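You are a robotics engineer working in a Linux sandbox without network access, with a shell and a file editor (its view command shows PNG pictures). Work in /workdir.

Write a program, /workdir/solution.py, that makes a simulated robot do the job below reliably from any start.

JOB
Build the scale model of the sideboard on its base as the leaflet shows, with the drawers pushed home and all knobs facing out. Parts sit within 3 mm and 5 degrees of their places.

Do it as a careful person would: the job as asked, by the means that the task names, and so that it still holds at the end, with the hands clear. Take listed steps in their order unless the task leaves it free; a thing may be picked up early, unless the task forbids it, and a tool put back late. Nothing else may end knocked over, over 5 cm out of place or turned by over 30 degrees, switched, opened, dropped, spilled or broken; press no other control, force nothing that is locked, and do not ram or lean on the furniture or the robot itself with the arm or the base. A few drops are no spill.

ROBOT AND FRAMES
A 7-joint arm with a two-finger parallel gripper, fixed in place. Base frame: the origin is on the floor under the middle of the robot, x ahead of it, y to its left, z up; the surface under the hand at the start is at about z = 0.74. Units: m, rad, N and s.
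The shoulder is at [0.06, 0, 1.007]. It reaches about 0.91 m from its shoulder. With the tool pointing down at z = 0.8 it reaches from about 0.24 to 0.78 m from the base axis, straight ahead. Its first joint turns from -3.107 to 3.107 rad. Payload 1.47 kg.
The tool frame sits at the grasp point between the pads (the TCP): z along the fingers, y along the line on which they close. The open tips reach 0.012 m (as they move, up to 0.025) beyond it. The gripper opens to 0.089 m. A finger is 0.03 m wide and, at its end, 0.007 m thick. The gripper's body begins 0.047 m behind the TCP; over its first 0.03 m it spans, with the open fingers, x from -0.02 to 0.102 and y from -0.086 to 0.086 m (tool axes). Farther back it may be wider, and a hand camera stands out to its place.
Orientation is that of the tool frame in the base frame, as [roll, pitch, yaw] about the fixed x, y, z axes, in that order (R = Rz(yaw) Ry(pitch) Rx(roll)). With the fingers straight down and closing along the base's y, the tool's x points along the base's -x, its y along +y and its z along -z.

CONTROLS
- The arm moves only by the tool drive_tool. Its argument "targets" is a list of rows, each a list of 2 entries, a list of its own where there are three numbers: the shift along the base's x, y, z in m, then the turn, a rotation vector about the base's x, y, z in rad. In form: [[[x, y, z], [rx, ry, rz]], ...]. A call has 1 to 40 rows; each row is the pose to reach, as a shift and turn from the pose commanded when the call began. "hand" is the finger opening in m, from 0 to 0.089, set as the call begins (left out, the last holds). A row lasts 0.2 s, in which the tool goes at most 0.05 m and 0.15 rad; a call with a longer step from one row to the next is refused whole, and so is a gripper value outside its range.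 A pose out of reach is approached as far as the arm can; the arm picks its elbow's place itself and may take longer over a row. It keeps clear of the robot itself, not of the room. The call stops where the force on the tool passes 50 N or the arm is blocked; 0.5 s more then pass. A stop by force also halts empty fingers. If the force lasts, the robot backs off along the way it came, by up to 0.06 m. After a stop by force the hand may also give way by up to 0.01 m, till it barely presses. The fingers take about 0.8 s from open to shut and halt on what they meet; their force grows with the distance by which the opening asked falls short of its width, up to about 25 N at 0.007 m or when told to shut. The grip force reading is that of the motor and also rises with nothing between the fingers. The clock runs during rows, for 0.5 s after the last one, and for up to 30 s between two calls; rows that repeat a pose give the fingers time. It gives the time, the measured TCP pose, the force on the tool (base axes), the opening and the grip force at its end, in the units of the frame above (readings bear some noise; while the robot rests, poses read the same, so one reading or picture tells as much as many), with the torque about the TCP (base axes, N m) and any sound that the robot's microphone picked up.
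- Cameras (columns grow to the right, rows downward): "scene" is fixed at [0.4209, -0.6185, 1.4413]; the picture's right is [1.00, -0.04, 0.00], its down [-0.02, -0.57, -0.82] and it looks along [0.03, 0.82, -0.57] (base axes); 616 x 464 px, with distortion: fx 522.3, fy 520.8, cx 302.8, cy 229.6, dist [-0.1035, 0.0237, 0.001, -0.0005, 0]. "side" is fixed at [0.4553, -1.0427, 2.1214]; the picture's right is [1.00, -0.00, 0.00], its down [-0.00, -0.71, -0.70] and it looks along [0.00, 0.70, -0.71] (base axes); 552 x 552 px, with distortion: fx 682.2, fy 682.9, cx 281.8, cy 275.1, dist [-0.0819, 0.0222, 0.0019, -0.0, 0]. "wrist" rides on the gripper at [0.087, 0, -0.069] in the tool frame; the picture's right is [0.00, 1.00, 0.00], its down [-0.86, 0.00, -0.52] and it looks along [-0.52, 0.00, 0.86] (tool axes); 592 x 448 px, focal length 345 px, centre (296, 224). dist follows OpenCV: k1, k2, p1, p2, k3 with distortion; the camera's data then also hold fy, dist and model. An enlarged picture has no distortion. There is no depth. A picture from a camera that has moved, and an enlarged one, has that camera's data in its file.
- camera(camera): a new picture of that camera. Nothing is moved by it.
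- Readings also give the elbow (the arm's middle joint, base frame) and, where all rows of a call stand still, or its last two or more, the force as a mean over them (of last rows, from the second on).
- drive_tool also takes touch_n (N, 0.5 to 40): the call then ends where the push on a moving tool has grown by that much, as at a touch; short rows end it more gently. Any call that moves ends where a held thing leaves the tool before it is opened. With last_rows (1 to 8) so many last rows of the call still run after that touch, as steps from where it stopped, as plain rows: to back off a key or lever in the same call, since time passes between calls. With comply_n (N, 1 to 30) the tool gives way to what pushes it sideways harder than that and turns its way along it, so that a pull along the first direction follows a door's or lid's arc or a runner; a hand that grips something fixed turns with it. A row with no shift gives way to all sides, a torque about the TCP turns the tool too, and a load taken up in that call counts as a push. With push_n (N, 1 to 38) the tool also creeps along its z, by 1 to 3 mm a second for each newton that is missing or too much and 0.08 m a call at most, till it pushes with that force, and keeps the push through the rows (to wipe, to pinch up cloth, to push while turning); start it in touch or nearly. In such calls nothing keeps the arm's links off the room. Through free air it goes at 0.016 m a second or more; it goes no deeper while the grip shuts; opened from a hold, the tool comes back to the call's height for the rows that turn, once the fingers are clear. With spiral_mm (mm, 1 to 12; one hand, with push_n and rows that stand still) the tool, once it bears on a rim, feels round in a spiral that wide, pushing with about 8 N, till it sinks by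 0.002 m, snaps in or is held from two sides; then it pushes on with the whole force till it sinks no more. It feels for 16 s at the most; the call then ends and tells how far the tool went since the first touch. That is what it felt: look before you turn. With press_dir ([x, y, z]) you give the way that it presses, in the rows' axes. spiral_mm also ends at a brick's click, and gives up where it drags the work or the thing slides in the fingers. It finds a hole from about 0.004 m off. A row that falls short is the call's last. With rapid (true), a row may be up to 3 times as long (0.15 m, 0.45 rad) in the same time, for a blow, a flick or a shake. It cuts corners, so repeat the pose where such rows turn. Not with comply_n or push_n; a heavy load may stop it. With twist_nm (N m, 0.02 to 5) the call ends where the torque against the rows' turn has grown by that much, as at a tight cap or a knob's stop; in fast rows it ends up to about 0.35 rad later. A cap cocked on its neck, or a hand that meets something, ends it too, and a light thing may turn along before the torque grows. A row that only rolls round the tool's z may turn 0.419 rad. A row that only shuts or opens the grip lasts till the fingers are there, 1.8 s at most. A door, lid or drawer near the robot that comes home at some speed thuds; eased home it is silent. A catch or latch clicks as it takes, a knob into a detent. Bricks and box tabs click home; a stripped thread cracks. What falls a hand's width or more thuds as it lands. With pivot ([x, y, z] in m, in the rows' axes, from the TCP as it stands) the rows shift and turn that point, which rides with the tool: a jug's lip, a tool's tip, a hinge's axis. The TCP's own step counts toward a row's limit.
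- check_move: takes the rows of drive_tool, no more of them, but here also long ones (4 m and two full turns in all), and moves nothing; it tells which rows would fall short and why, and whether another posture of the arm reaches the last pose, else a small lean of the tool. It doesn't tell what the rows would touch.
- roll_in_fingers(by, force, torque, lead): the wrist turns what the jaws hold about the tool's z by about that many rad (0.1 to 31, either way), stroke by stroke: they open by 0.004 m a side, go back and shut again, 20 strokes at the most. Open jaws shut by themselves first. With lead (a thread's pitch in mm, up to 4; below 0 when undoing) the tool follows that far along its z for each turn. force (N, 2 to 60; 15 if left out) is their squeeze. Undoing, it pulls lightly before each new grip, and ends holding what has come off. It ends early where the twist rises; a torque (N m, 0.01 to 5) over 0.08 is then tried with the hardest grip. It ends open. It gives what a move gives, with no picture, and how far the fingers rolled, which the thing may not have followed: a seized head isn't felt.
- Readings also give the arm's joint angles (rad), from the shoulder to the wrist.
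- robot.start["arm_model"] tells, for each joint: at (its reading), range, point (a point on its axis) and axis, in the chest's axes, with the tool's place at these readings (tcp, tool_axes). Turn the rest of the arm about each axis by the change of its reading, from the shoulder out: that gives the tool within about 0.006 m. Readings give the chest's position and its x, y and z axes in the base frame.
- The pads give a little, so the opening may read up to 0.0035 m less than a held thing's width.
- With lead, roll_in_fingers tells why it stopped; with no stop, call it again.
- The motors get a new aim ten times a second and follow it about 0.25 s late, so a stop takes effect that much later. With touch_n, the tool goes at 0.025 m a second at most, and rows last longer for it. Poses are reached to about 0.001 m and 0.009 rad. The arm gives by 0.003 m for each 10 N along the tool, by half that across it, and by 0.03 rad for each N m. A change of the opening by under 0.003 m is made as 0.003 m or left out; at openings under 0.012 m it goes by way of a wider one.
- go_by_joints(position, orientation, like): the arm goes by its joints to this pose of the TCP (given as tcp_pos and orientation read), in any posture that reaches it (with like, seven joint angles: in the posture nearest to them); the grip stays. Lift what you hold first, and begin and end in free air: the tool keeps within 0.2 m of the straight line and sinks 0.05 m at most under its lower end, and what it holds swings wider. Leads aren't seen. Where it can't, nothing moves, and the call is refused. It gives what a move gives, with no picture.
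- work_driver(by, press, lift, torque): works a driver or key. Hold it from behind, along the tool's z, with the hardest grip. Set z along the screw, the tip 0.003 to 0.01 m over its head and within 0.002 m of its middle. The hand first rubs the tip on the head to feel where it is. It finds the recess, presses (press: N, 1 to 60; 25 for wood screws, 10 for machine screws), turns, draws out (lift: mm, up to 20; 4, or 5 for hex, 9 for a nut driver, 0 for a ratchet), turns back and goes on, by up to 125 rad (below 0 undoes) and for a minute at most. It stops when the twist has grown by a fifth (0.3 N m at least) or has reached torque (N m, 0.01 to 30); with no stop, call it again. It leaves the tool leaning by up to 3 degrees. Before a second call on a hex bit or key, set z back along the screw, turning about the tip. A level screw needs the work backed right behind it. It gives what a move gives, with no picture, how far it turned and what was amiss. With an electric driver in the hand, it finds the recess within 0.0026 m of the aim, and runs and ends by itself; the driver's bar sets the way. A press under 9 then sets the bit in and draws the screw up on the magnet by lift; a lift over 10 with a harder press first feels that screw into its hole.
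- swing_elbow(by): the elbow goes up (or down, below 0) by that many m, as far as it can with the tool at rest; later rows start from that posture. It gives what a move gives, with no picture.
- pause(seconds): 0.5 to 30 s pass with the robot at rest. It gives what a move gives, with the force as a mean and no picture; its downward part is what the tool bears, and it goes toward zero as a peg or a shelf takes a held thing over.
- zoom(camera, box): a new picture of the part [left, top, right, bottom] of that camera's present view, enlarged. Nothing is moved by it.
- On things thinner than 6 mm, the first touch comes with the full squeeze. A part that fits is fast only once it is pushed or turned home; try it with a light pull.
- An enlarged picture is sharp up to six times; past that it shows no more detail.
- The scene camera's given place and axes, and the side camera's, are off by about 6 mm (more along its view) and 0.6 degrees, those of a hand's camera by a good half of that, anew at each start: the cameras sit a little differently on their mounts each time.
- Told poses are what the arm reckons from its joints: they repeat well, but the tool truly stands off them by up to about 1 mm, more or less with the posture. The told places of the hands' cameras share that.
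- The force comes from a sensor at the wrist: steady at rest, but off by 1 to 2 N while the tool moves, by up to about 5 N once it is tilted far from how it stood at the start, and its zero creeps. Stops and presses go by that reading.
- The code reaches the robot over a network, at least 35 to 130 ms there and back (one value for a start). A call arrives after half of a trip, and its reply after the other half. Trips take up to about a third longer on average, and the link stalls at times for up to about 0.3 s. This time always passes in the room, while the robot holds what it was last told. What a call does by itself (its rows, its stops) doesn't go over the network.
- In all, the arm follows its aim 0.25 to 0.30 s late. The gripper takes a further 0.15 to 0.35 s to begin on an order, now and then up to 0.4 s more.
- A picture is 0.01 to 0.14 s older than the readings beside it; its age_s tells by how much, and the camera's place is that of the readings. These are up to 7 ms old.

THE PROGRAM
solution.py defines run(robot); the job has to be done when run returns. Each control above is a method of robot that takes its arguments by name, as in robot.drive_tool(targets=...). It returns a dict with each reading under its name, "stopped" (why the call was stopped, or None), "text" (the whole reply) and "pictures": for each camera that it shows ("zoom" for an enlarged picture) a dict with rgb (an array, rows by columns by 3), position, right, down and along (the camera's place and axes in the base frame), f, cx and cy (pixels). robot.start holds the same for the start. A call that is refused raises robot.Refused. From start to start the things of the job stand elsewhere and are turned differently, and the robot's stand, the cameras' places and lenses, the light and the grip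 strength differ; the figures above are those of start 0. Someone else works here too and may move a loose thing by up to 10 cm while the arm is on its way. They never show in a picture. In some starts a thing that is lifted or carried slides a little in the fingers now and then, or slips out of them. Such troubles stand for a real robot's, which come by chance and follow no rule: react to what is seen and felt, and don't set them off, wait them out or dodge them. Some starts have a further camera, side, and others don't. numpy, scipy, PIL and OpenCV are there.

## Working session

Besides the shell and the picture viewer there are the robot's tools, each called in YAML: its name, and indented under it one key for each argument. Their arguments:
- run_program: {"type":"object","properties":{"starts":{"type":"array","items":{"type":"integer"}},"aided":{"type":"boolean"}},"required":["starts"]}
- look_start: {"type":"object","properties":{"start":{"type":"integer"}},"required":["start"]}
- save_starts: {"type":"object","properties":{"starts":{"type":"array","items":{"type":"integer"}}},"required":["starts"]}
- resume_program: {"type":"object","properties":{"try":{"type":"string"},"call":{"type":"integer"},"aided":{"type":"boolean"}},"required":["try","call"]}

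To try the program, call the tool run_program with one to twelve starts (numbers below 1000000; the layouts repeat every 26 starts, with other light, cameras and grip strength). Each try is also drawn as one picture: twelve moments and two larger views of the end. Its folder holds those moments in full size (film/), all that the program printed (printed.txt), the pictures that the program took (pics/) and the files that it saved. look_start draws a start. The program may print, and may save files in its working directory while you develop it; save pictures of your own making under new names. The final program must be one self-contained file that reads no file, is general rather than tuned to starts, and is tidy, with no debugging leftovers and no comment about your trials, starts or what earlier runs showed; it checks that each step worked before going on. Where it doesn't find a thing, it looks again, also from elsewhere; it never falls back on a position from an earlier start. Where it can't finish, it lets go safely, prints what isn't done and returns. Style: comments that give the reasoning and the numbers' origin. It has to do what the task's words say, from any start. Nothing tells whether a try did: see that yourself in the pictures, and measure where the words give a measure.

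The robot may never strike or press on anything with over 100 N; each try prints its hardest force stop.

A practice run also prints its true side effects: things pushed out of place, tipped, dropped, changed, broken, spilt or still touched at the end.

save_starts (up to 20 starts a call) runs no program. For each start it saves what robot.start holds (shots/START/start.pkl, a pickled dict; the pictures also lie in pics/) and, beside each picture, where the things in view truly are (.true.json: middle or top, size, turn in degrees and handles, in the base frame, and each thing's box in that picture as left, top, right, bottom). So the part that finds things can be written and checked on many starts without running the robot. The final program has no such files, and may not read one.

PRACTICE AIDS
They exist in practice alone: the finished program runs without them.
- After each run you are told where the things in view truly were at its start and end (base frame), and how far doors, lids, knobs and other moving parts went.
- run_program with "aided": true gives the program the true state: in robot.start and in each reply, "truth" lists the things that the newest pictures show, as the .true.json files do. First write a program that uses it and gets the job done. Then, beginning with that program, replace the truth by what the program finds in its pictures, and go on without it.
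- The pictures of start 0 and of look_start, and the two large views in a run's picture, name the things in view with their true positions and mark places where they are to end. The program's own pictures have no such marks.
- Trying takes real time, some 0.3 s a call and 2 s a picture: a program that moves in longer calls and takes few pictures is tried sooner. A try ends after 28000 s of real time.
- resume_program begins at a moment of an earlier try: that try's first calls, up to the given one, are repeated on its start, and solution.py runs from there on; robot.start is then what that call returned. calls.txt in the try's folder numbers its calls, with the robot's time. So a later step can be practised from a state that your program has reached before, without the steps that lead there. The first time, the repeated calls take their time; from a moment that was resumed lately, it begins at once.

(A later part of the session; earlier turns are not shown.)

```bash
cd /workdir && wc -l src/*.py && cat build.sh && cat dev/cfg.py && cat dev/hook.py && cat dev/drop.py
```

```text
   260 src/a_geom.py
   384 src/b_vision.py
   290 src/c_arm.py
   241 src/d_kit.py
   376 src/e_bench.py
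   734 src/f_job.py
  2285 total
#!/bin/bash
cd /workdir
python3 - "$@" <<'PY'
import glob,sys
parts=[open(f).read().strip('\n') for f in sorted(glob.glob('src/*.py'))]
if len(sys.argv)==1: parts=['\n'.join(l for l in p.split('\n') if not l.endswith('# DEV')) for p in parts]
parts+=[open(f).read() for f in sys.argv[1:]]
open('solution.py','w').write('\n\n\n'.join(parts)+'\n')
PY
python3 -c "import solution"
_SEED=1; _ROWS=10; _LAST='door'; _ODDS=dict(backboard=0.5,door=0.6)
# ---- dev hook
import pickle as _pickle, sys as _sys, traceback as _tb, time as _time
_LOG=open('log.txt','w'); _N=[0]; _REC=[]; _DEPTH=[0]; _T=[0.0]
_print=print
def print(*a):
    _print(*a,file=_LOG); _LOG.flush()
    if str(a[0]).startswith(('Stopped','The sideboard')): _print(str(a[0])[:90])
def _ps(F):
    return '(%.1f %.1f %.1f | %.1f %.1f %.1f)'%(*F[:3,3],*np.degrees(turn_of(F)))
def _name(shape):
    for k,v in globals().items():
        if v is shape or getattr(v,'shape',None) is shape or getattr(v,'full',None) is shape: return k
    return 'guide'
def _wrap(fn):
    def inner(views,shape,start,*a,**k):
        _DEPTH[0]+=1
        try: fit=fn(views,shape,start,*a,**k)
        finally: _DEPTH[0]-=1
        caller=_sys._getframe(1).f_code.co_name
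        if _DEPTH[0]==0 and caller not in ('detect','fit_from','<genexpr>'):
            print('    #%d %s %s %s pics %s score %.2f shown %d d=%s'%(len(_REC),caller,fn.__name__,_name(shape),[v.number for v in views][-3:],fit.score,fit.shown,_ps(inverse(start)@fit.frame)))
            _REC.append(dict(caller=caller,fn=fn.__name__,views=[v.number for v in views],shape=_name(shape),start=start,args=[_plain(x) for x in a],kw={n:_plain(x) for n,x in k.items()},frame=fit.frame,tolds=[v.told for v in views],guide=_plain(shape) if _name(shape)=='guide' and len(shape.points)<4000 else None))
        return fit
    return inner
def _plain(x):
    if isinstance(x,Solids): return ('Solids',x.axes,x.centres,x.halves)
    if isinstance(x,Shape): return ('Shape',_plain(x.solids),*[getattr(x,n).astype(np.float32) for n in ('points','tangents','normals','chamfers','weights')])
    return x
refine=_wrap(refine); locate=_wrap(locate)
_VIEWS=[]; _vinit=View.__init__
_LENSES=[]
def _init(self,picture,lens,robot=Solids()):
    _vinit(self,picture,lens,robot); self.number=len(_VIEWS)
    if lens not in _LENSES: _LENSES.append(lens)
    _VIEWS.append(dict(png=cv2.imencode('.jpg',picture['rgb'],[1,97,cv2.IMWRITE_JPEG_SAMPLING_FACTOR,cv2.IMWRITE_JPEG_SAMPLING_FACTOR_444])[1],told=self.told,f=self.focal,c=self.centre,robot=_plain(robot),lens=_LENSES.index(lens),call=_R[0].n))
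View.__init__=_init
_CALLS=[]
class _Robot:
    def __init__(s,r): s.r=r; s.start=r.start; s.Refused=r.Refused; s.n=0
    def __getattr__(s,name):
        f=getattr(s.r,name)
        def call(**k):
            rep=f(**k); s.n+=1; _T[0]=rep.get('time_s',_T[0])
            _CALLS.append((s.n,name,k,{a:b for a,b in rep.items() if a not in ('pictures','truth')}))
            if rep.get('stopped'): print('      call %d t=%.0f %s stopped: %s F=%s w=%.1f'%(s.n,_T[0],name,rep['stopped'][:150],rep.get('contact_force'),1000*rep.get('gripper_width',0)))
            extra=[l for l in rep.get('text','').split('\n') if any(w in l.lower() for w in ('sound','heard','short','thud','click'))]
            if extra and not rep.get('stopped'): print('      call %d t=%.0f text: %s'%(s.n,_T[0],' | '.join(extra)[:200]))
            return rep
        return call
def _trace(cls,name,show):
    f=getattr(cls,name)
    def inner(self,*a,**k):
        print('%s call %d t=%.0f cpu=%.0f: %s'%(name,_R[0].n,_T[0],_time.process_time(),show(self,*a)))
        return f(self,*a,**k)
    setattr(cls,name,inner)
_R=[None]
_trace(Builder,'pick',lambda s,p,g,pl:'%s at %s tilt %.0f cost %.2f w %.0f d %.0f tool %s'%(p.kind.name,_ps(p.frame),np.degrees(np.arccos(np.clip(p.frame[2,2],-1,1))),g.cost,g.width,g.depth,np.round(s.arm.joints.polar(p.frame@g.tool))))
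_trace(Builder,'put',lambda s,p,g:'%s w=%.1f q=%s'%(_ps(inverse(s.bench.base.frame)@g),s.arm.opening,s.arm.angles.round(1)))
_trace(Builder,'fill',lambda s,p:'===== %s lens %s'%(p.kind.name,_ps(s.arm.camera.lens.offset)))
_trace(Builder,'drag',lambda s,p,t,e:'%s by %s turn %.0f tool %s'%(p.kind.name,(e-p.frame)[:3,3].round(),angle_between(e,p.frame),np.round(s.arm.joints.polar(t))))
_trace(Builder,'raise_board',lambda s,p,r:'flat %s tilt %.0f tool %s'%(r.flat,np.degrees(np.arccos(abs(p.frame[2,1]))),np.round(s.arm.joints.polar(r.start))))
_trace(Builder,'push_home',lambda s,p,pl:'%s'%(p.kind.name))
_trace(Builder,'set_down',lambda s,*p:'')
_trace(Arm,'unfold',lambda s:'q=%s'%s.angles.round(1))
_trace(Bench,'find_again',lambda s,p,spot:'%s at %s spot %s'%(p.kind.name,_ps(p.frame),np.round(spot)))
_STATES=[]
def _state(b):
    return dict(base=b.base.frame,fixtures=[(_name(t.shape),t.frame) for t in b.fixtures+b.holders],green=b.green,top=b.top,
        parts=[(_name(p.shape),p.frame,p.seated) for p in b.parts])
_fill=Builder.fill
def _fill2(self,place):
    _STATES.append(_state(self.bench))
    _fill(self,place)
Builder.fill=_fill2
_DROPS=[]; _search_near=Bench.search_near
def _search_near2(self,views,part,middle,*a):
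    _DROPS.append(dict(part=self.parts.index(part),last=pose(middle),h=0,k=0,views=[v.number for v in views],state=_state(self),truth=None))
    _pickle.dump(_DROPS,open('drops.pkl','wb'))
    ok=_search_near(self,views,part,middle,*a)
    _DROPS[-1]['found']=part.frame if ok else None; _pickle.dump(_DROPS,open('drops.pkl','wb'))
    print('  search_near pics',[v.number for v in views],ok,_ps(part.frame),'cpu=%.0f'%_time.process_time())
    return ok
Bench.search_near=_search_near2
_recover=Builder.recover
def _recover2(self,part,place):
    if 0: _print(('trouble t=%.0f %s'%(_T[0],_sys.exc_info()[1]))[:120])
    _R[0].camera(camera='scene')
    _recover(self,part,place)
Builder.recover=_recover2
_run=run
def run(robot):
    _R[0]=_Robot(robot)
    try: _run(_R[0])
    except Exception:
        t=_tb.format_exc(); print(t); _print(t[-400:])
    finally:
        _pickle.dump(dict(views=_VIEWS,rec=_REC,states=_STATES,lenses=[l.offset for l in _LENSES],calls=_CALLS,start={k:v for k,v in robot.start.items() if k!="pictures"}),open('rec.pkl','wb'))
        _print('end t=%.0f cpu=%.0f'%(_T[0],_time.process_time()))
# ---- dev: opens the fingers at a random row of a carry, to exercise the recovery
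_RNG=[None]; _DROPPED=set(); _put=Builder.put; _fill3=Builder.fill
def _put2(self,place,goal):
    arm,part=self.arm,self.part
    if _RNG[0] is None: _RNG[0]=np.random.default_rng(int(abs(self.bench.base.frame[0,3]))+_SEED)
    rng=_RNG[0]
    if id(part) not in _DROPPED and _sys._getframe(1).f_code.co_name=='carry_out':
        _DROPPED.add(id(part))
        if rng.uniform()<_ODDS.get(part.kind.name.split()[-1],0):
            tool=shifted(goal@inverse(self.held),place.lift-(place.stroke+25)*place.way)
            path=arm.free_route(tool,hand(arm.opening)+part.shape.solids.at(self.held),self.bench.obstacles(part))
            k=int(rng.integers(0,min(len(path)-2,_ROWS)))
            if k: arm.follow(path[:k])
            print('DROP',part.kind.name,k,len(path))
            arm.follow(path[k:k+2],hand=min(89,arm.opening+14)/1000)
            raise Trouble('dropped')
    _put(self,place,goal)
Builder.put=_put2
def _fill4(self,place):
    _fill3(self,place)
    if place.kind.name.split()[-1]==_LAST and not any(p.kind.name.split()[-1]==_LAST and not p.seated for p in self.bench.parts): raise _R[0].Refused('enough')
Builder.fill=_fill4
```

```bash
cd /workdir && cat src/a_geom.py
```

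```text
"""Builds the scale model of the sideboard as its leaflet shows.

Every part is known as a set of boxes. A part is located by laying the edges of those boxes
over the edges in the hand camera's pictures: where it lies, again just before the fingers
close, in the hand over its place, and once more when it has been let go. The same boxes keep
the hand clear of everything on the bench. Parts go in by touch, and the depth that they reach
tells whether they are seated.

Lengths are in mm and poses are 4 x 4 matrices; metres appear only in the calls to the robot.
The model's frame stands on the middle of its base: x to the right as seen from the front,
y to the back, z up. The front is the side that faces the robot, as the leaflet does.
"""
import contextlib
import functools
import itertools

import cv2
import numpy as np
from scipy.spatial import cKDTree
from scipy.spatial.transform import Rotation

TABLE = 740.0
X, Y, Z = np.eye(3)


class Trouble(Exception):
    """A step did not work out; the message says which and how."""


# ---------------------------------------------------------------------------- poses

def pose(shift=(0, 0, 0), turn=(0, 0, 0)):
    """A pose from a shift and a rotation vector."""
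    result = np.eye(4)
    result[:3, :3] = cv2.Rodrigues(np.array(turn, float))[0]
    result[:3, 3] = shift
    return result


def spin(axis, degrees):
    return pose(turn=np.radians(degrees) * np.asarray(axis, float))


def inverse(frame):
    return np.linalg.inv(frame)


def apply(frame, points):
    return np.asarray(points, float) @ frame[:3, :3].T + frame[:3, 3]


def shifted(frame, shift):
    """The pose moved along the robot's axes."""
    return pose(shift) @ frame


def turn_of(frame):
    return Rotation.from_matrix(frame[:3, :3]).as_rotvec()


def angle_between(first, second):
    return np.degrees(np.linalg.norm(turn_of(first @ inverse(second))))


def distance(first, second):
    return np.linalg.norm(first[:3, 3] - second[:3, 3])


def turned(frame, point, axis, degrees):
    """The pose turned about an axis through a point."""
    return pose(point) @ spin(axis, degrees) @ pose(-point) @ frame


def blend(start, goal, share):
    """The pose that lies a share of the way from start to goal."""
    return pose((start + share * (goal - start))[:3, 3], share * turn_of(goal @ inverse(start))) @ pose(turn=turn_of(start))


def line(start, goal, step):
    """Poses along a straight line, up to step apart and 8 degrees, a little under what a row may turn."""
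    count = int(np.ceil(max(distance(goal, start) / step, angle_between(goal, start) / 8, 1)))
    return [blend(start, goal, k / count) for k in range(1, count + 1)]


def heading(vector):
    return np.degrees(np.arctan2(vector[1], vector[0]))


# ---------------------------------------------------------------------------- shapes

def block(x, y, z, chamfer=0.2, upright_chamfer=None):
    """A box; each extent is a width about zero or a pair of limits.

    Edges that are not chamfered are rounded by about 0.2 mm. A chamfer of None marks a box
    that only stands in for a round thing and has no edges to look for.
    """
    limits = np.array([sorted(e) if np.ndim(e) else (-e / 2, e / 2) for e in (x, y, z)], float)
    return limits[:, 0], limits[:, 1], chamfer, chamfer if upright_chamfer is None else upright_chamfer


class Solids:
    """Boxes somewhere in the room, as things that hide others or stand in the way."""

    def __init__(self, axes=(), centres=(), halves=()):
        self.axes = np.reshape(axes, (-1, 3, 3))
        self.centres = np.reshape(centres, (-1, 3))
        self.halves = np.reshape(halves, (-1, 3))

    @classmethod
    def of(cls, blocks):
        low, high = (np.array([b[k] for b in blocks]) for k in (0, 1))
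        return cls([np.eye(3)] * len(low), (low + high) / 2, (high - low) / 2)

    def __add__(self, other):
        return Solids(np.r_[self.axes, other.axes], np.r_[self.centres, other.centres],
                      np.r_[self.halves, other.halves])

    def at(self, frame):
        return Solids(frame[:3, :3] @ self.axes, apply(frame, self.centres), self.halves)

    def grown(self, margin):
        return Solids(self.axes, self.centres, self.halves + margin)

    def corners(self):
        signs = np.array(list(itertools.product((-1, 1), repeat=3)))
        return self.centres[:, None] + np.einsum("mij,mkj->mki", self.axes, self.halves[:, None] * signs)

    def span(self, direction):
        """The least and the greatest coordinate along a direction."""
        along = self.corners() @ direction
        return along.min(), along.max()

    def local(self, points):
        """The points in the frame of each box, by box and point."""
        return (points[None] - self.centres[:, None]) @ self.axes

    def contain(self, points):
        return (np.abs(self.local(points)) <= self.halves[:, None]).all(2).any(0)

    def hide(self, points, eyes):
        """For each point, whether a box cuts the line from it to the eye."""
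        start = self.local(points)
        way = self.local(np.atleast_2d(eyes)) - start
        way[np.abs(way) < 1e-9] = 1e-9
        first, second = ((s * self.halves[:, None] - start) / way for s in (-1, 1))
        enter, leave = np.minimum(first, second).max(2), np.maximum(first, second).min(2)
        return ((enter < leave) & (leave > 0) & (enter < 1)).any(0)

    def gap(self, other, enough=60.0):
        """The least gap between the two sets, from their separating axes; below 0 they overlap."""
        between = other.centres[None] - self.centres[:, None]
        radii = np.linalg.norm(self.halves, axis=1)[:, None] + np.linalg.norm(other.halves, axis=1)
        i, j = np.nonzero(np.linalg.norm(between, axis=2) - radii < enough)
        if not len(i):
            return enough
        mine, theirs = self.axes[i].transpose(0, 2, 1), other.axes[j].transpose(0, 2, 1)
        crossed = np.cross(mine[:, :, None], theirs[:, None]).reshape(-1, 9, 3)
        length = np.linalg.norm(crossed, axis=2, keepdims=True)
        crossed = np.where(length > 1e-3, crossed / np.maximum(length, 1e-3), mine[:, :1])
        axes = np.concatenate([mine, theirs, crossed], axis=1)
        apart = (np.abs(axes @ between[i, j, :, None]) - np.abs(axes @ self.axes[i]) @ self.halves[i, :, None]
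                 - np.abs(axes @ other.axes[j]) @ other.halves[j, :, None])
        return min(enough, apart.max(1).min())


class Shape:
    """A rigid thing made of boxes, with points spread along its outer edges.

    Holes are sunk into it and marks are painted on it; both only add edges.
    """

    def __init__(self, blocks, holes=(), marks=(), spacing=3.0):
        self.solids = Solids.of(blocks)
        filled, hollow = Solids.of([*blocks, *marks]), Solids.of(holes)
        quadrants = np.array(list(itertools.product((-1, 1), repeat=2)))
        found = {}
        for low, high, *chamfers in [*blocks, *holes, *marks]:
            for axis in range(3 if chamfers[0] is not None else 0):
                across = np.delete(np.eye(3), axis, axis=0)
                length, chamfer = high[axis] - low[axis], chamfers[axis == 2]
                count = max(2, round(length / spacing))
                for quadrant in quadrants if length > 0.5 else ():
                    points = np.tile(np.where(quadrant @ across > 0, high, low), (count, 1))
                    points[:, axis] = low[axis] + chamfer + (length - 2 * chamfer) * (np.arange(count) + 0.5) / count
                    # An outer edge has wood in just one of the four quadrants round it.
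                    probes = points + 0.1 * (quadrants @ across)[:, None]
                    wood = np.array([filled.contain(p) & ~hollow.contain(p) for p in probes])
                    for k in np.flatnonzero(wood.sum(0) == 1):
                        normals = -quadrants[wood[:, k].argmax()][:, None] * across
                        found[tuple(points[k].round(1))] = (points[k], np.eye(3)[axis], normals, chamfer, length)
        self.points, self.tangents, self.normals, self.chamfers, lengths = map(np.array, zip(*found.values()))
        # Short edges fix what long ones leave free, so they must not be outvoted.
        self.weights = np.minimum(1.0, np.sqrt(12.0 / lengths))

    @classmethod
    def joined(cls, members):
        """Several shapes, each with its pose, to be fitted as one."""
        whole = cls.__new__(cls)
        whole.solids = sum((shape.solids.at(frame) for shape, frame in members), Solids())
        whole.points = np.concatenate([apply(frame, shape.points) for shape, frame in members])
        whole.tangents = np.concatenate([shape.tangents @ frame[:3, :3].T for shape, frame in members])
        whole.normals = np.concatenate([shape.normals @ frame[:3, :3].T for shape, frame in members])
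        whole.chamfers = np.concatenate([shape.chamfers for shape, _ in members])
        whole.weights = np.concatenate([shape.weights for shape, _ in members])
        return whole


class Thing:
    """A shape at a pose in the robot's frame."""

    def __init__(self, shape, frame, kind=None):
        self.shape, self.frame, self.kind = shape, frame, kind

    def solids(self):
        return self.shape.solids.at(self.frame)


def solids_of(things):
    return sum((thing.solids() for thing in things), Solids())


# ---------------------------------------------------------------------------- the hand

WIDEST = 89.0
# The camera's nominal mount in the tool frame: columns are its right, down and along.
MOUNT = pose((86.7, 0, -69.3), (0, -np.arcsin(0.517), 0)) @ spin(Z, 90)


def tip_reach(opening):
    """How far the tips lie beyond the TCP: the fingers swing on 55 mm links (fitted by touch)."""
    return np.sqrt(55.0 ** 2 - (opening / 2 - 10) ** 2) - 30.0


def fingers(opening):
    """Pads, their backing, knuckles and links in the tool frame, from pictures of the hand."""
    tip, blocks = tip_reach(opening), []
    for side in (-1, 1):
        for width, thickness, near, far in ((30, 7, 0, 38), (17, 13, 7, 50), (26, 20, 36, 55), (24, 36, 46, 60),
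                                            (24, min(50, 86.5 - opening / 2), 58, 110)):
            blocks.append(block(width, (side * opening / 2, side * (opening / 2 + thickness)), (tip - far, tip - near)))
    return Solids.of(blocks)


# Palm, gripper with wrist, and the camera on its bracket.
HAND_BODY = Solids.of([block(46, 100, (-85, -47)), block((-60, 45), 100, (-290, -85)), block((45, 112), 50, (-140, -47))])


def hand(opening):
    return fingers(opening) + HAND_BODY


def touching(tool, way, solids):
    """The tool, moved along the way to where its shut fingers, coming from afar, first touch the solids."""
    tool, tips = shifted(tool, -150 * way), fingers(0.0)
    for _ in range(80):
        gap = tips.at(tool).gap(solids)
        if gap < 0.02:
            break
        tool = shifted(tool, gap * way)
    return tool
```

```bash
cd /workdir && cat src/d_kit.py
```

```text
# ---------------------------------------------------------------------------- the kit
# Sizes were measured in rectified close-ups of the hand camera. Each part has the model's
# axes, as it stands in the model, and its origin in the middle of its main body.

UPRIGHT, FACE_UP = np.eye(4), spin(X, -90)


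class Handle:
    """Where a part can be pinched: the fingers come from up to the point and close along the axis.

    depths are how far the tips may pass the point, the best first. Handles with a cost of 2 or
    more are for parts that have fallen over. A board that lies can be raised by a handle with a
    lever, which is the length from there to the opposite edge.
    """

    def __init__(self, point, up, axis, width, depths, cost=0.0, rolls=(0,), lever=0.0, steepest=60):
        self.point, self.up, self.axis, self.width = np.array(point, float), up, axis, width
        self.depths, self.cost, self.rolls, self.lever = depths, cost, rolls, lever
        self.pitches = [pitch for pitch in (0, -8, 8, -18, 18, -30, 30, -45, 45, -60, 60) if abs(pitch) <= steepest]


class Grasp:
    """The tool's pose in the part's frame. It is pitched about the closing axis, and rolled off it."""

    PAD = np.array([(x, 0, -z) for x in np.linspace(-15, 15, 11) for z in range(38)])

    def __init__(self, handle, turn, depth, flip, pitch, roll):
        up, closing = handle.up, flip * handle.axis
        square = np.eye(4)
        square[:3, :3] = np.c_[np.cross(closing, -up), closing, -up]
        square = square @ spin(Y, pitch)
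        tool = square @ spin(X, roll)
        # The patch of the pad that lies on the part is centred under the handle's point.
        pad = apply(tool, self.PAD)
        heights = pad @ up - (pad @ up).min()
        patch = pad[heights <= depth].mean(0)
        self.depth = depth + handle.width / 2 * abs(np.sin(np.radians(roll)))
        tip = handle.point - patch + up * (patch @ up - (pad @ up).min() - self.depth)
        behind = pose(-tip_reach(handle.width) * Z)
        self.tool = turn @ shifted(tool, tip) @ behind
        # A thin part turns to lie flat between the pads; a wide one mostly stays as it was met.
        self.flat = turn @ shifted(square, tip) @ behind
        self.closed = self.flat if handle.width < 20 else self.tool
        self.point, self.up = apply(turn, handle.point), turn[:3, :3] @ up
        self.lever = handle.lever * (depth == handle.depths[0] and not roll)
        # 6 mm a side clears the error of a located part, and 3.5 mm frees one that is let go.
        self.width, self.opening = handle.width, min(handle.width + 12, WIDEST)
        self.release = np.clip(handle.width + 7, 12.0, WIDEST)
        # 12 mm under the width gives the full squeeze, and keeps the tips off the bench if they miss.
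        self.squeeze = handle.width - 12 if handle.width > 24 else 0.0
        self.cost = handle.cost + handle.depths.index(depth) + abs(pitch) / 20 + abs(roll) / 4


class Kind:
    """A sort of part. alike lists the axes about which half a turn leaves it the same.

    size is that of its main body. Between two moves it may be set on the bench, turned as in rests.
    """

    def __init__(self, name, shape, size, alike, handles, rests=()):
        self.name, self.shape, self.size, self.handles, self.rests = name, shape, np.array(size), handles, rests
        self.alike = [np.eye(4)] + [spin(axis, 180) for axis in alike]
        self.body = Shape([block(*size)])

    def grasps(self):
        """All ways to pinch it, the plainest first."""
        grasps = [Grasp(handle, *choice) for handle in self.handles for choice in itertools.product(
            self.alike, handle.depths, (-1, 1), handle.pitches, handle.rolls)]
        distinct = {tuple(grasp.tool.round(2).ravel()): grasp for grasp in reversed(grasps)}.values()
        return sorted((grasp for grasp in distinct if hand(max(grasp.opening - 2, grasp.width + 1)).at(grasp.tool).gap(self.shape.solids) > 0),
                      key=lambda grasp: grasp.cost)

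    def nearest(self, frame, other):
        """The pose, among those that look the same as frame, that is turned least from other."""
        return min((frame @ turn for turn in self.alike), key=lambda option: angle_between(option, other))

    def mistakes(self):
        """The turns after which its body has nearly the same outline, but the part is another way round."""
        turns = []
        for vector in Rotation.create_group("O").as_rotvec():
            turn = pose(turn=vector)
            if (np.abs(np.abs(turn[:3, :3]) @ self.size - self.size).max() < 21
                    and all(angle_between(self.nearest(turn, other), other) > 1 for other in turns)):
                turns.append(turn)
        return turns


def wall_kind(name, sides):
    """An upright, 10 x 80 x 90 with 7 mm tenons; grooves and a shelf ledge on the given sides."""
    blocks = [block(10, 65, 90), block((-1.7 if -1 in sides else -5, 1.7), 75, 90)]
    blocks += [block((5 * s, 9 * s), 64, (-7, -3), 0.4) for s in sides]
    handles = [Handle((0, 0, 45), Z, X, 10, (22,)), Handle((0, 0, 45), Z, Y, 80, (22,), 2)]
    for end in (-1, 1):
        blocks += [block(10, (37.5 * end, 40 * end), 90), block(6, (14 * end, 28 * end), 104, 1.2, 0.2)]
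        blocks += [block((5 * s, 9 * s), (29 * end, 32 * end), (-3, 0), 0.4) for s in sides]
        handles += [Handle((12 * end, 0, 45), Z, Y, 80, (26,), 2), Handle((0, 40 * end, 25), end * Y, X, 10, (22,), 2)]
        handles += [Handle((5 * end, 0, z), end * X, Y, 80, (8,), 2) for z in (0, 30)]
    # Where the open hand has no room, a lying upright is fetched by its ledge, or else by a tenon.
    handles += [Handle((9, 0, -5), X, Z, 4, (3.2,), 3, steepest=8)]
    handles += [Handle((-3, y, z), -X, Y, 14, (6.5,), 5, steepest=0) for y in (-21, 21) for z in (-61.5, 61.5) if len(sides) < 2]
    # On its ledge it lies with its top down by 4.8 degrees.
    rests = [spin(Y, 94.8), spin(X, 90)] + [spin(Y, -90), spin(X, -90)] * (len(sides) < 2)
    return Kind(name, Shape(blocks), (10, 80, 90), [Z] * (len(sides) - 1), handles, sorted(rests, key=lambda rest: abs(rest[2, 1])))


def shelf_kind(name, length):
    # On the tray the tips pass below the shelf, and there is room to lean the fingers.
    handles = [Handle((x, 0, 3), Z, Y, 56, (10, 4.7), 1.5 * (x > 0), (0, -12, 12)) for x in (0, length / 2 - 18)]
    handles += [Handle((0, 0, 3), Z, X, length, (4.7,), 2)] * (length < WIDEST)
    return Kind(name, Shape([block(length, 56, 6, 0.8)]), (length, 56, 6), (X, Y, Z), handles, [UPRIGHT])


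def board_handles(length, middles):
    """A board's handles on its upper edge, and others on all edges for when it has fallen."""
    handles = [Handle((x, 0, 44.5), Z, Y, 4, (16, 6), 0, (0, -4, 4), 89) for x in middles]
    handles += [Handle((0, 0, -44.5), -Z, Y, 4, (16, 6), 2, lever=89)]
    for side in (-1, 1):
        handles += [Handle((x * (length / 2 - 10), 0, 44.5 * side), side * Z, Y, 4, (16, 6), 2) for x in (-1, 1)]
        handles += [Handle((side * length / 2, 0, z), side * X, Y, 4, (16, 6), 2, lever=length * (z == 0)) for z in (-28, 0, 28)]
    return handles


def board_kind(name, length):
    # A narrow one can also be carried flat, to a spot where there is room to raise it.
    across = [Handle((0, -2, 0), -Y, X, length, (3.2,), 2, steepest=0)] * (length < WIDEST)
    return Kind(name, Shape([block(length, 4, 89, 0.8)]), (length, 4, 89), (X, Y, Z), board_handles(length, [0]) + across,
                [FACE_UP] * len(across))


WALL_X = np.array([-174.0, -72.0, 0.0, 72.0, 174.0])
BAY_X = (WALL_X[1:] + WALL_X[:-1]) / 2
END, DIVIDER = wall_kind("end", (1,)), wall_kind("divider", (-1, 1))
WIDE_SHELF, NARROW_SHELF = shelf_kind("wide shelf", 91), shelf_kind("narrow shelf", 61)
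WIDE_BOARD, NARROW_BOARD = board_kind("wide backboard", 98), board_kind("narrow backboard", 68)
# A door is taken beside its knob; it has five dark slats on both faces.
DOOR = Kind("door", Shape([block(98, 4, 89, 0.8), block(7.5, (-10, -4), (34.5, 40.5))],
                          marks=[block((x - 3.8, x + 3.8), 4.3, 62, 0.0) for x in range(-30, 31, 15)]), (98, 4, 89), (),
            board_handles(98, [-23, 23]) + [Handle((0, -10, 37.5), -Y, X, 7.5, (7,), 2)], [FACE_UP])
BOARDS = WIDE_BOARD, NARROW_BOARD, DOOR
# Only the front, above the knob, can be held while a drawer goes in. The other handles fetch it.
DRAWER = Kind("drawer", Shape([block(61, (-36, -31), 41, 0.6), block(9.5, (-46, -36), 9.5, None),
                               block((-29, -26), (-31, 36), (-20.5, 15.5)), block((26, 29), (-31, 36), (-20.5, 15.5)),
                               block(52, (33, 36), (-20.5, 15.5)), block(52, (-31, 33), (-20.5, -17.5))]), (59, 72, 39), (),
              [Handle((0, -33.5, 20.5), Z, Y, 5, (12,)), Handle((0, 12, 15.5), Z, X, 58, (25,), 0.5),
               Handle((-27.5, 0, 15.5), Z, X, 3, (15,), 1), Handle((27.5, 0, 15.5), Z, X, 3, (15,), 1),
               Handle((0, 34.5, 15.5), Z, Y, 3, (15,), 1), Handle((0, 12, -20.5), -Z, X, 58, (25,), 2),
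               Handle((0, -36, 0), -Y, X, 61, (14,), 2), Handle((0, 36, 0), Y, X, 58, (25,), 2),
               Handle((-29, 0, 0), -X, Y, 72, (20,), 2), Handle((29, 0, 0), X, Y, 72, (20,), 2),
               # At the end of the arm's reach it is pinched across its nearest rim.
               Handle((0, -33.5, 20.5), Z, X, 61, (18,), 2), Handle((0, 28, 15.5), Z, X, 58, (18,), 2),
               Handle((-22, 0, 15.5), Z, Y, 72, (14,), 2), Handle((22, 0, 15.5), Z, Y, 72, (14,), 2)],
              [UPRIGHT, FACE_UP])
# No finger fits between the two planks, so the second one is held by its upper 6 mm only.
PLANK = Kind("top plank", Shape([block(370, 41.6, 11)], [block((x - 3.25, x + 3.25), 14.5, (-5.5, 2)) for x in WALL_X]),
             (370, 41.6, 11), (Z,),
             [Handle((0, 0, 5.5), Z, Y, 41.6, (9,)), Handle((0, 0, 5.5), Z, Y, 41.6, (6,), 1, steepest=18),
              Handle((0, 0, -5.5), -Z, Y, 41.6, (9,), 2), Handle((0, 20.8, 0), Y, Z, 11, (22,), 2)], [UPRIGHT])

BASE_TOP = TABLE + 32.0
BASE = Shape([block(364, 80, (-11, 0)), block(320, 106, (-32, -17), None)],
             [block((x - 3.25, x + 3.25), (13.75 * s, 28.25 * s), (-8, 0)) for x in WALL_X for s in (-1, 1)])


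class Place:
    """Where a part of a kind belongs, and the straight way on which it gets there.

    stroke is the length of that way from where the part first could touch the model. A part
    may be let go short of home by one of the given lengths, to be pushed the rest of the way.
    """

    def __init__(self, kind, frame, way, stroke, shorts=(0.0,), holder=None, bare=False):
        self.kind, self.frame, self.way, self.stroke, self.shorts, self.holder = kind, frame, way, stroke, shorts, holder
        # How far short of it a touch may come. On the bare bench any touch will do; a board's height
        # in the hand is only known to 1.5 mm, but nothing can stop it that near home.
        self.slack = np.inf if bare else 2.7 if kind in BOARDS else 1.2
        # What it costs to get on from here, if the part is only set down to be taken anew.
        self.cost = 0.0
        # A drawer is carried above its floor, by about half of its 2 mm of room under the ledges.
        self.lift = 1.2 * Z * (abs(way @ Z) < 0.5)

    def at(self, frame):
        return Place(self.kind, frame @ self.frame, frame[:3, :3] @ self.way, self.stroke, self.shorts)

    def proud(self, frame, points):
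        """How far short of home these points of a part at this pose are."""
        return (apply(self.frame, points) - apply(self.kind.nearest(frame, self.frame), points)) @ self.way

    def contains(self, frame):
        """Whether the middle of a part at this pose is on the way in."""
        offset = (frame - self.frame)[:3, 3]
        return np.linalg.norm(np.cross(offset, self.way)) < 5 and abs(offset @ self.way) < self.stroke + 2

    def holds(self, frame):
        """Whether a part at this pose is on the way in and the right way round, though perhaps not home."""
        return self.contains(frame) and angle_between(self.kind.nearest(frame, self.frame), self.frame) < 8


# The leaflet's steps 2 to 8; the base of step 1 is already on its jig. Walls sink by their
# 7 mm tenons, shelves rest on ledges 42 mm up, and the backboards stop the drawers.
BAYS = [(BAY_X[k], WIDE_SHELF, WIDE_BOARD) for k in (0, 3)] + [(BAY_X[k], NARROW_SHELF, NARROW_BOARD) for k in (1, 2)]
STEPS = [
    [Place(END, pose((WALL_X[k], 0, 45)) @ spin(Z, turn), -Z, 7) for k, turn in ((4, 180), (0, 0))],
    [Place(DIVIDER, pose((x, 0, 45)), -Z, 7) for x in WALL_X[3:0:-1]],
    [Place(shelf, pose((x, 0, 45)), -Z, 48) for x, shelf, _ in BAYS],
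    [Place(board, pose((x, 35, 44.5)), -Z, 90) for x, _, board in BAYS],
    [Place(DRAWER, pose((BAY_X[k], -3, z + 20.5)), Y, 73, (0, 12)) for k, z in ((1, 0), (2, 0), (1, 48))],
    [Place(DOOR, pose((BAY_X[k], -35, 44.5)), -Z, 90) for k in (0, 3)],
    [Place(PLANK, pose((0, y, 95.5)), -Z, 7, np.arange(0, 8.6, 0.5)) for y in (21, -21)],
]


class Holder:
    """A rack or tray with its origin on the bench top; each spot may hold one of its kinds.

    sideways tells which kinds also fit a spot when turned over, and by which turns.
    """

    def __init__(self, name, blocks, spots, kinds, outlines, slot=None, sideways=()):
        slots = [block(*(np.add(spot[k], (-slot[k] / 2, slot[k] / 2)) for k in (0, 1)), (8, blocks[0][1][2]))
                 for spot in spots if slot]
        self.name, self.shape, self.kinds = name, Shape(blocks, slots, spacing=4.0), kinds
        self.spots, self.sideways = [pose(spot) for spot in spots], dict(sideways)
        self.members = [(Shape(blocks, spacing=5.0), np.eye(4)), *zip(outlines, self.spots)]
        self.full = Shape.joined(self.members)


# Parts stand 8 mm above the bench in the racks' slots; the shelves lie on two rails.
WALL_RACK = Holder("rack of uprights", [block(222, 100, (0, 24.5))], [(46 * k, 0, 60) for k in range(-2, 3)],
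                   [END] * 2 + [DIVIDER] * 3, [Shape([block(10, 80, 90)], spacing=5.0)] * 5, (12, 84),
                   {PLANK: [spin(Y, 90)]})
BOARD_RACK = Holder("rack of boards", [block(116, 218, (0, 25))], [(0, 38 * k - 95, 52.5) for k in range(6)],
                    [DOOR, NARROW_BOARD, WIDE_BOARD] * 2,
                    [Shape([block(length, 4, 89, 0.8)], spacing=5.0) for length in (98, 98, 68, 68, 98, 98)], (102, 4.8),
                    {kind: [spin(Y, 90)] + [spin(Y, -90)] * (kind is DOOR) for kind in BOARDS})
TRAY = Holder("tray", [block(208, 132, (0, 4), None), block(210, (-66, -30), (4, 18)), block(210, (30, 66), (4, 18))],
              [(x, y, 21) for x in (-47, 62) for y in (-48, 48)], [WIDE_SHELF, NARROW_SHELF] * 2,
              [WIDE_SHELF.shape] * 2 + [NARROW_SHELF.shape] * 2)
# The leaflet leans back by 30 degrees from its lower edge; the second box is its prop.
LEAFLET = Shape.joined([(Shape([block(422, (0, 3), (2, 304))], spacing=8.0), spin(X, -30))])
LEAFLET.solids += Solids.of([block(422, (60, 170), (0, 100))])
```

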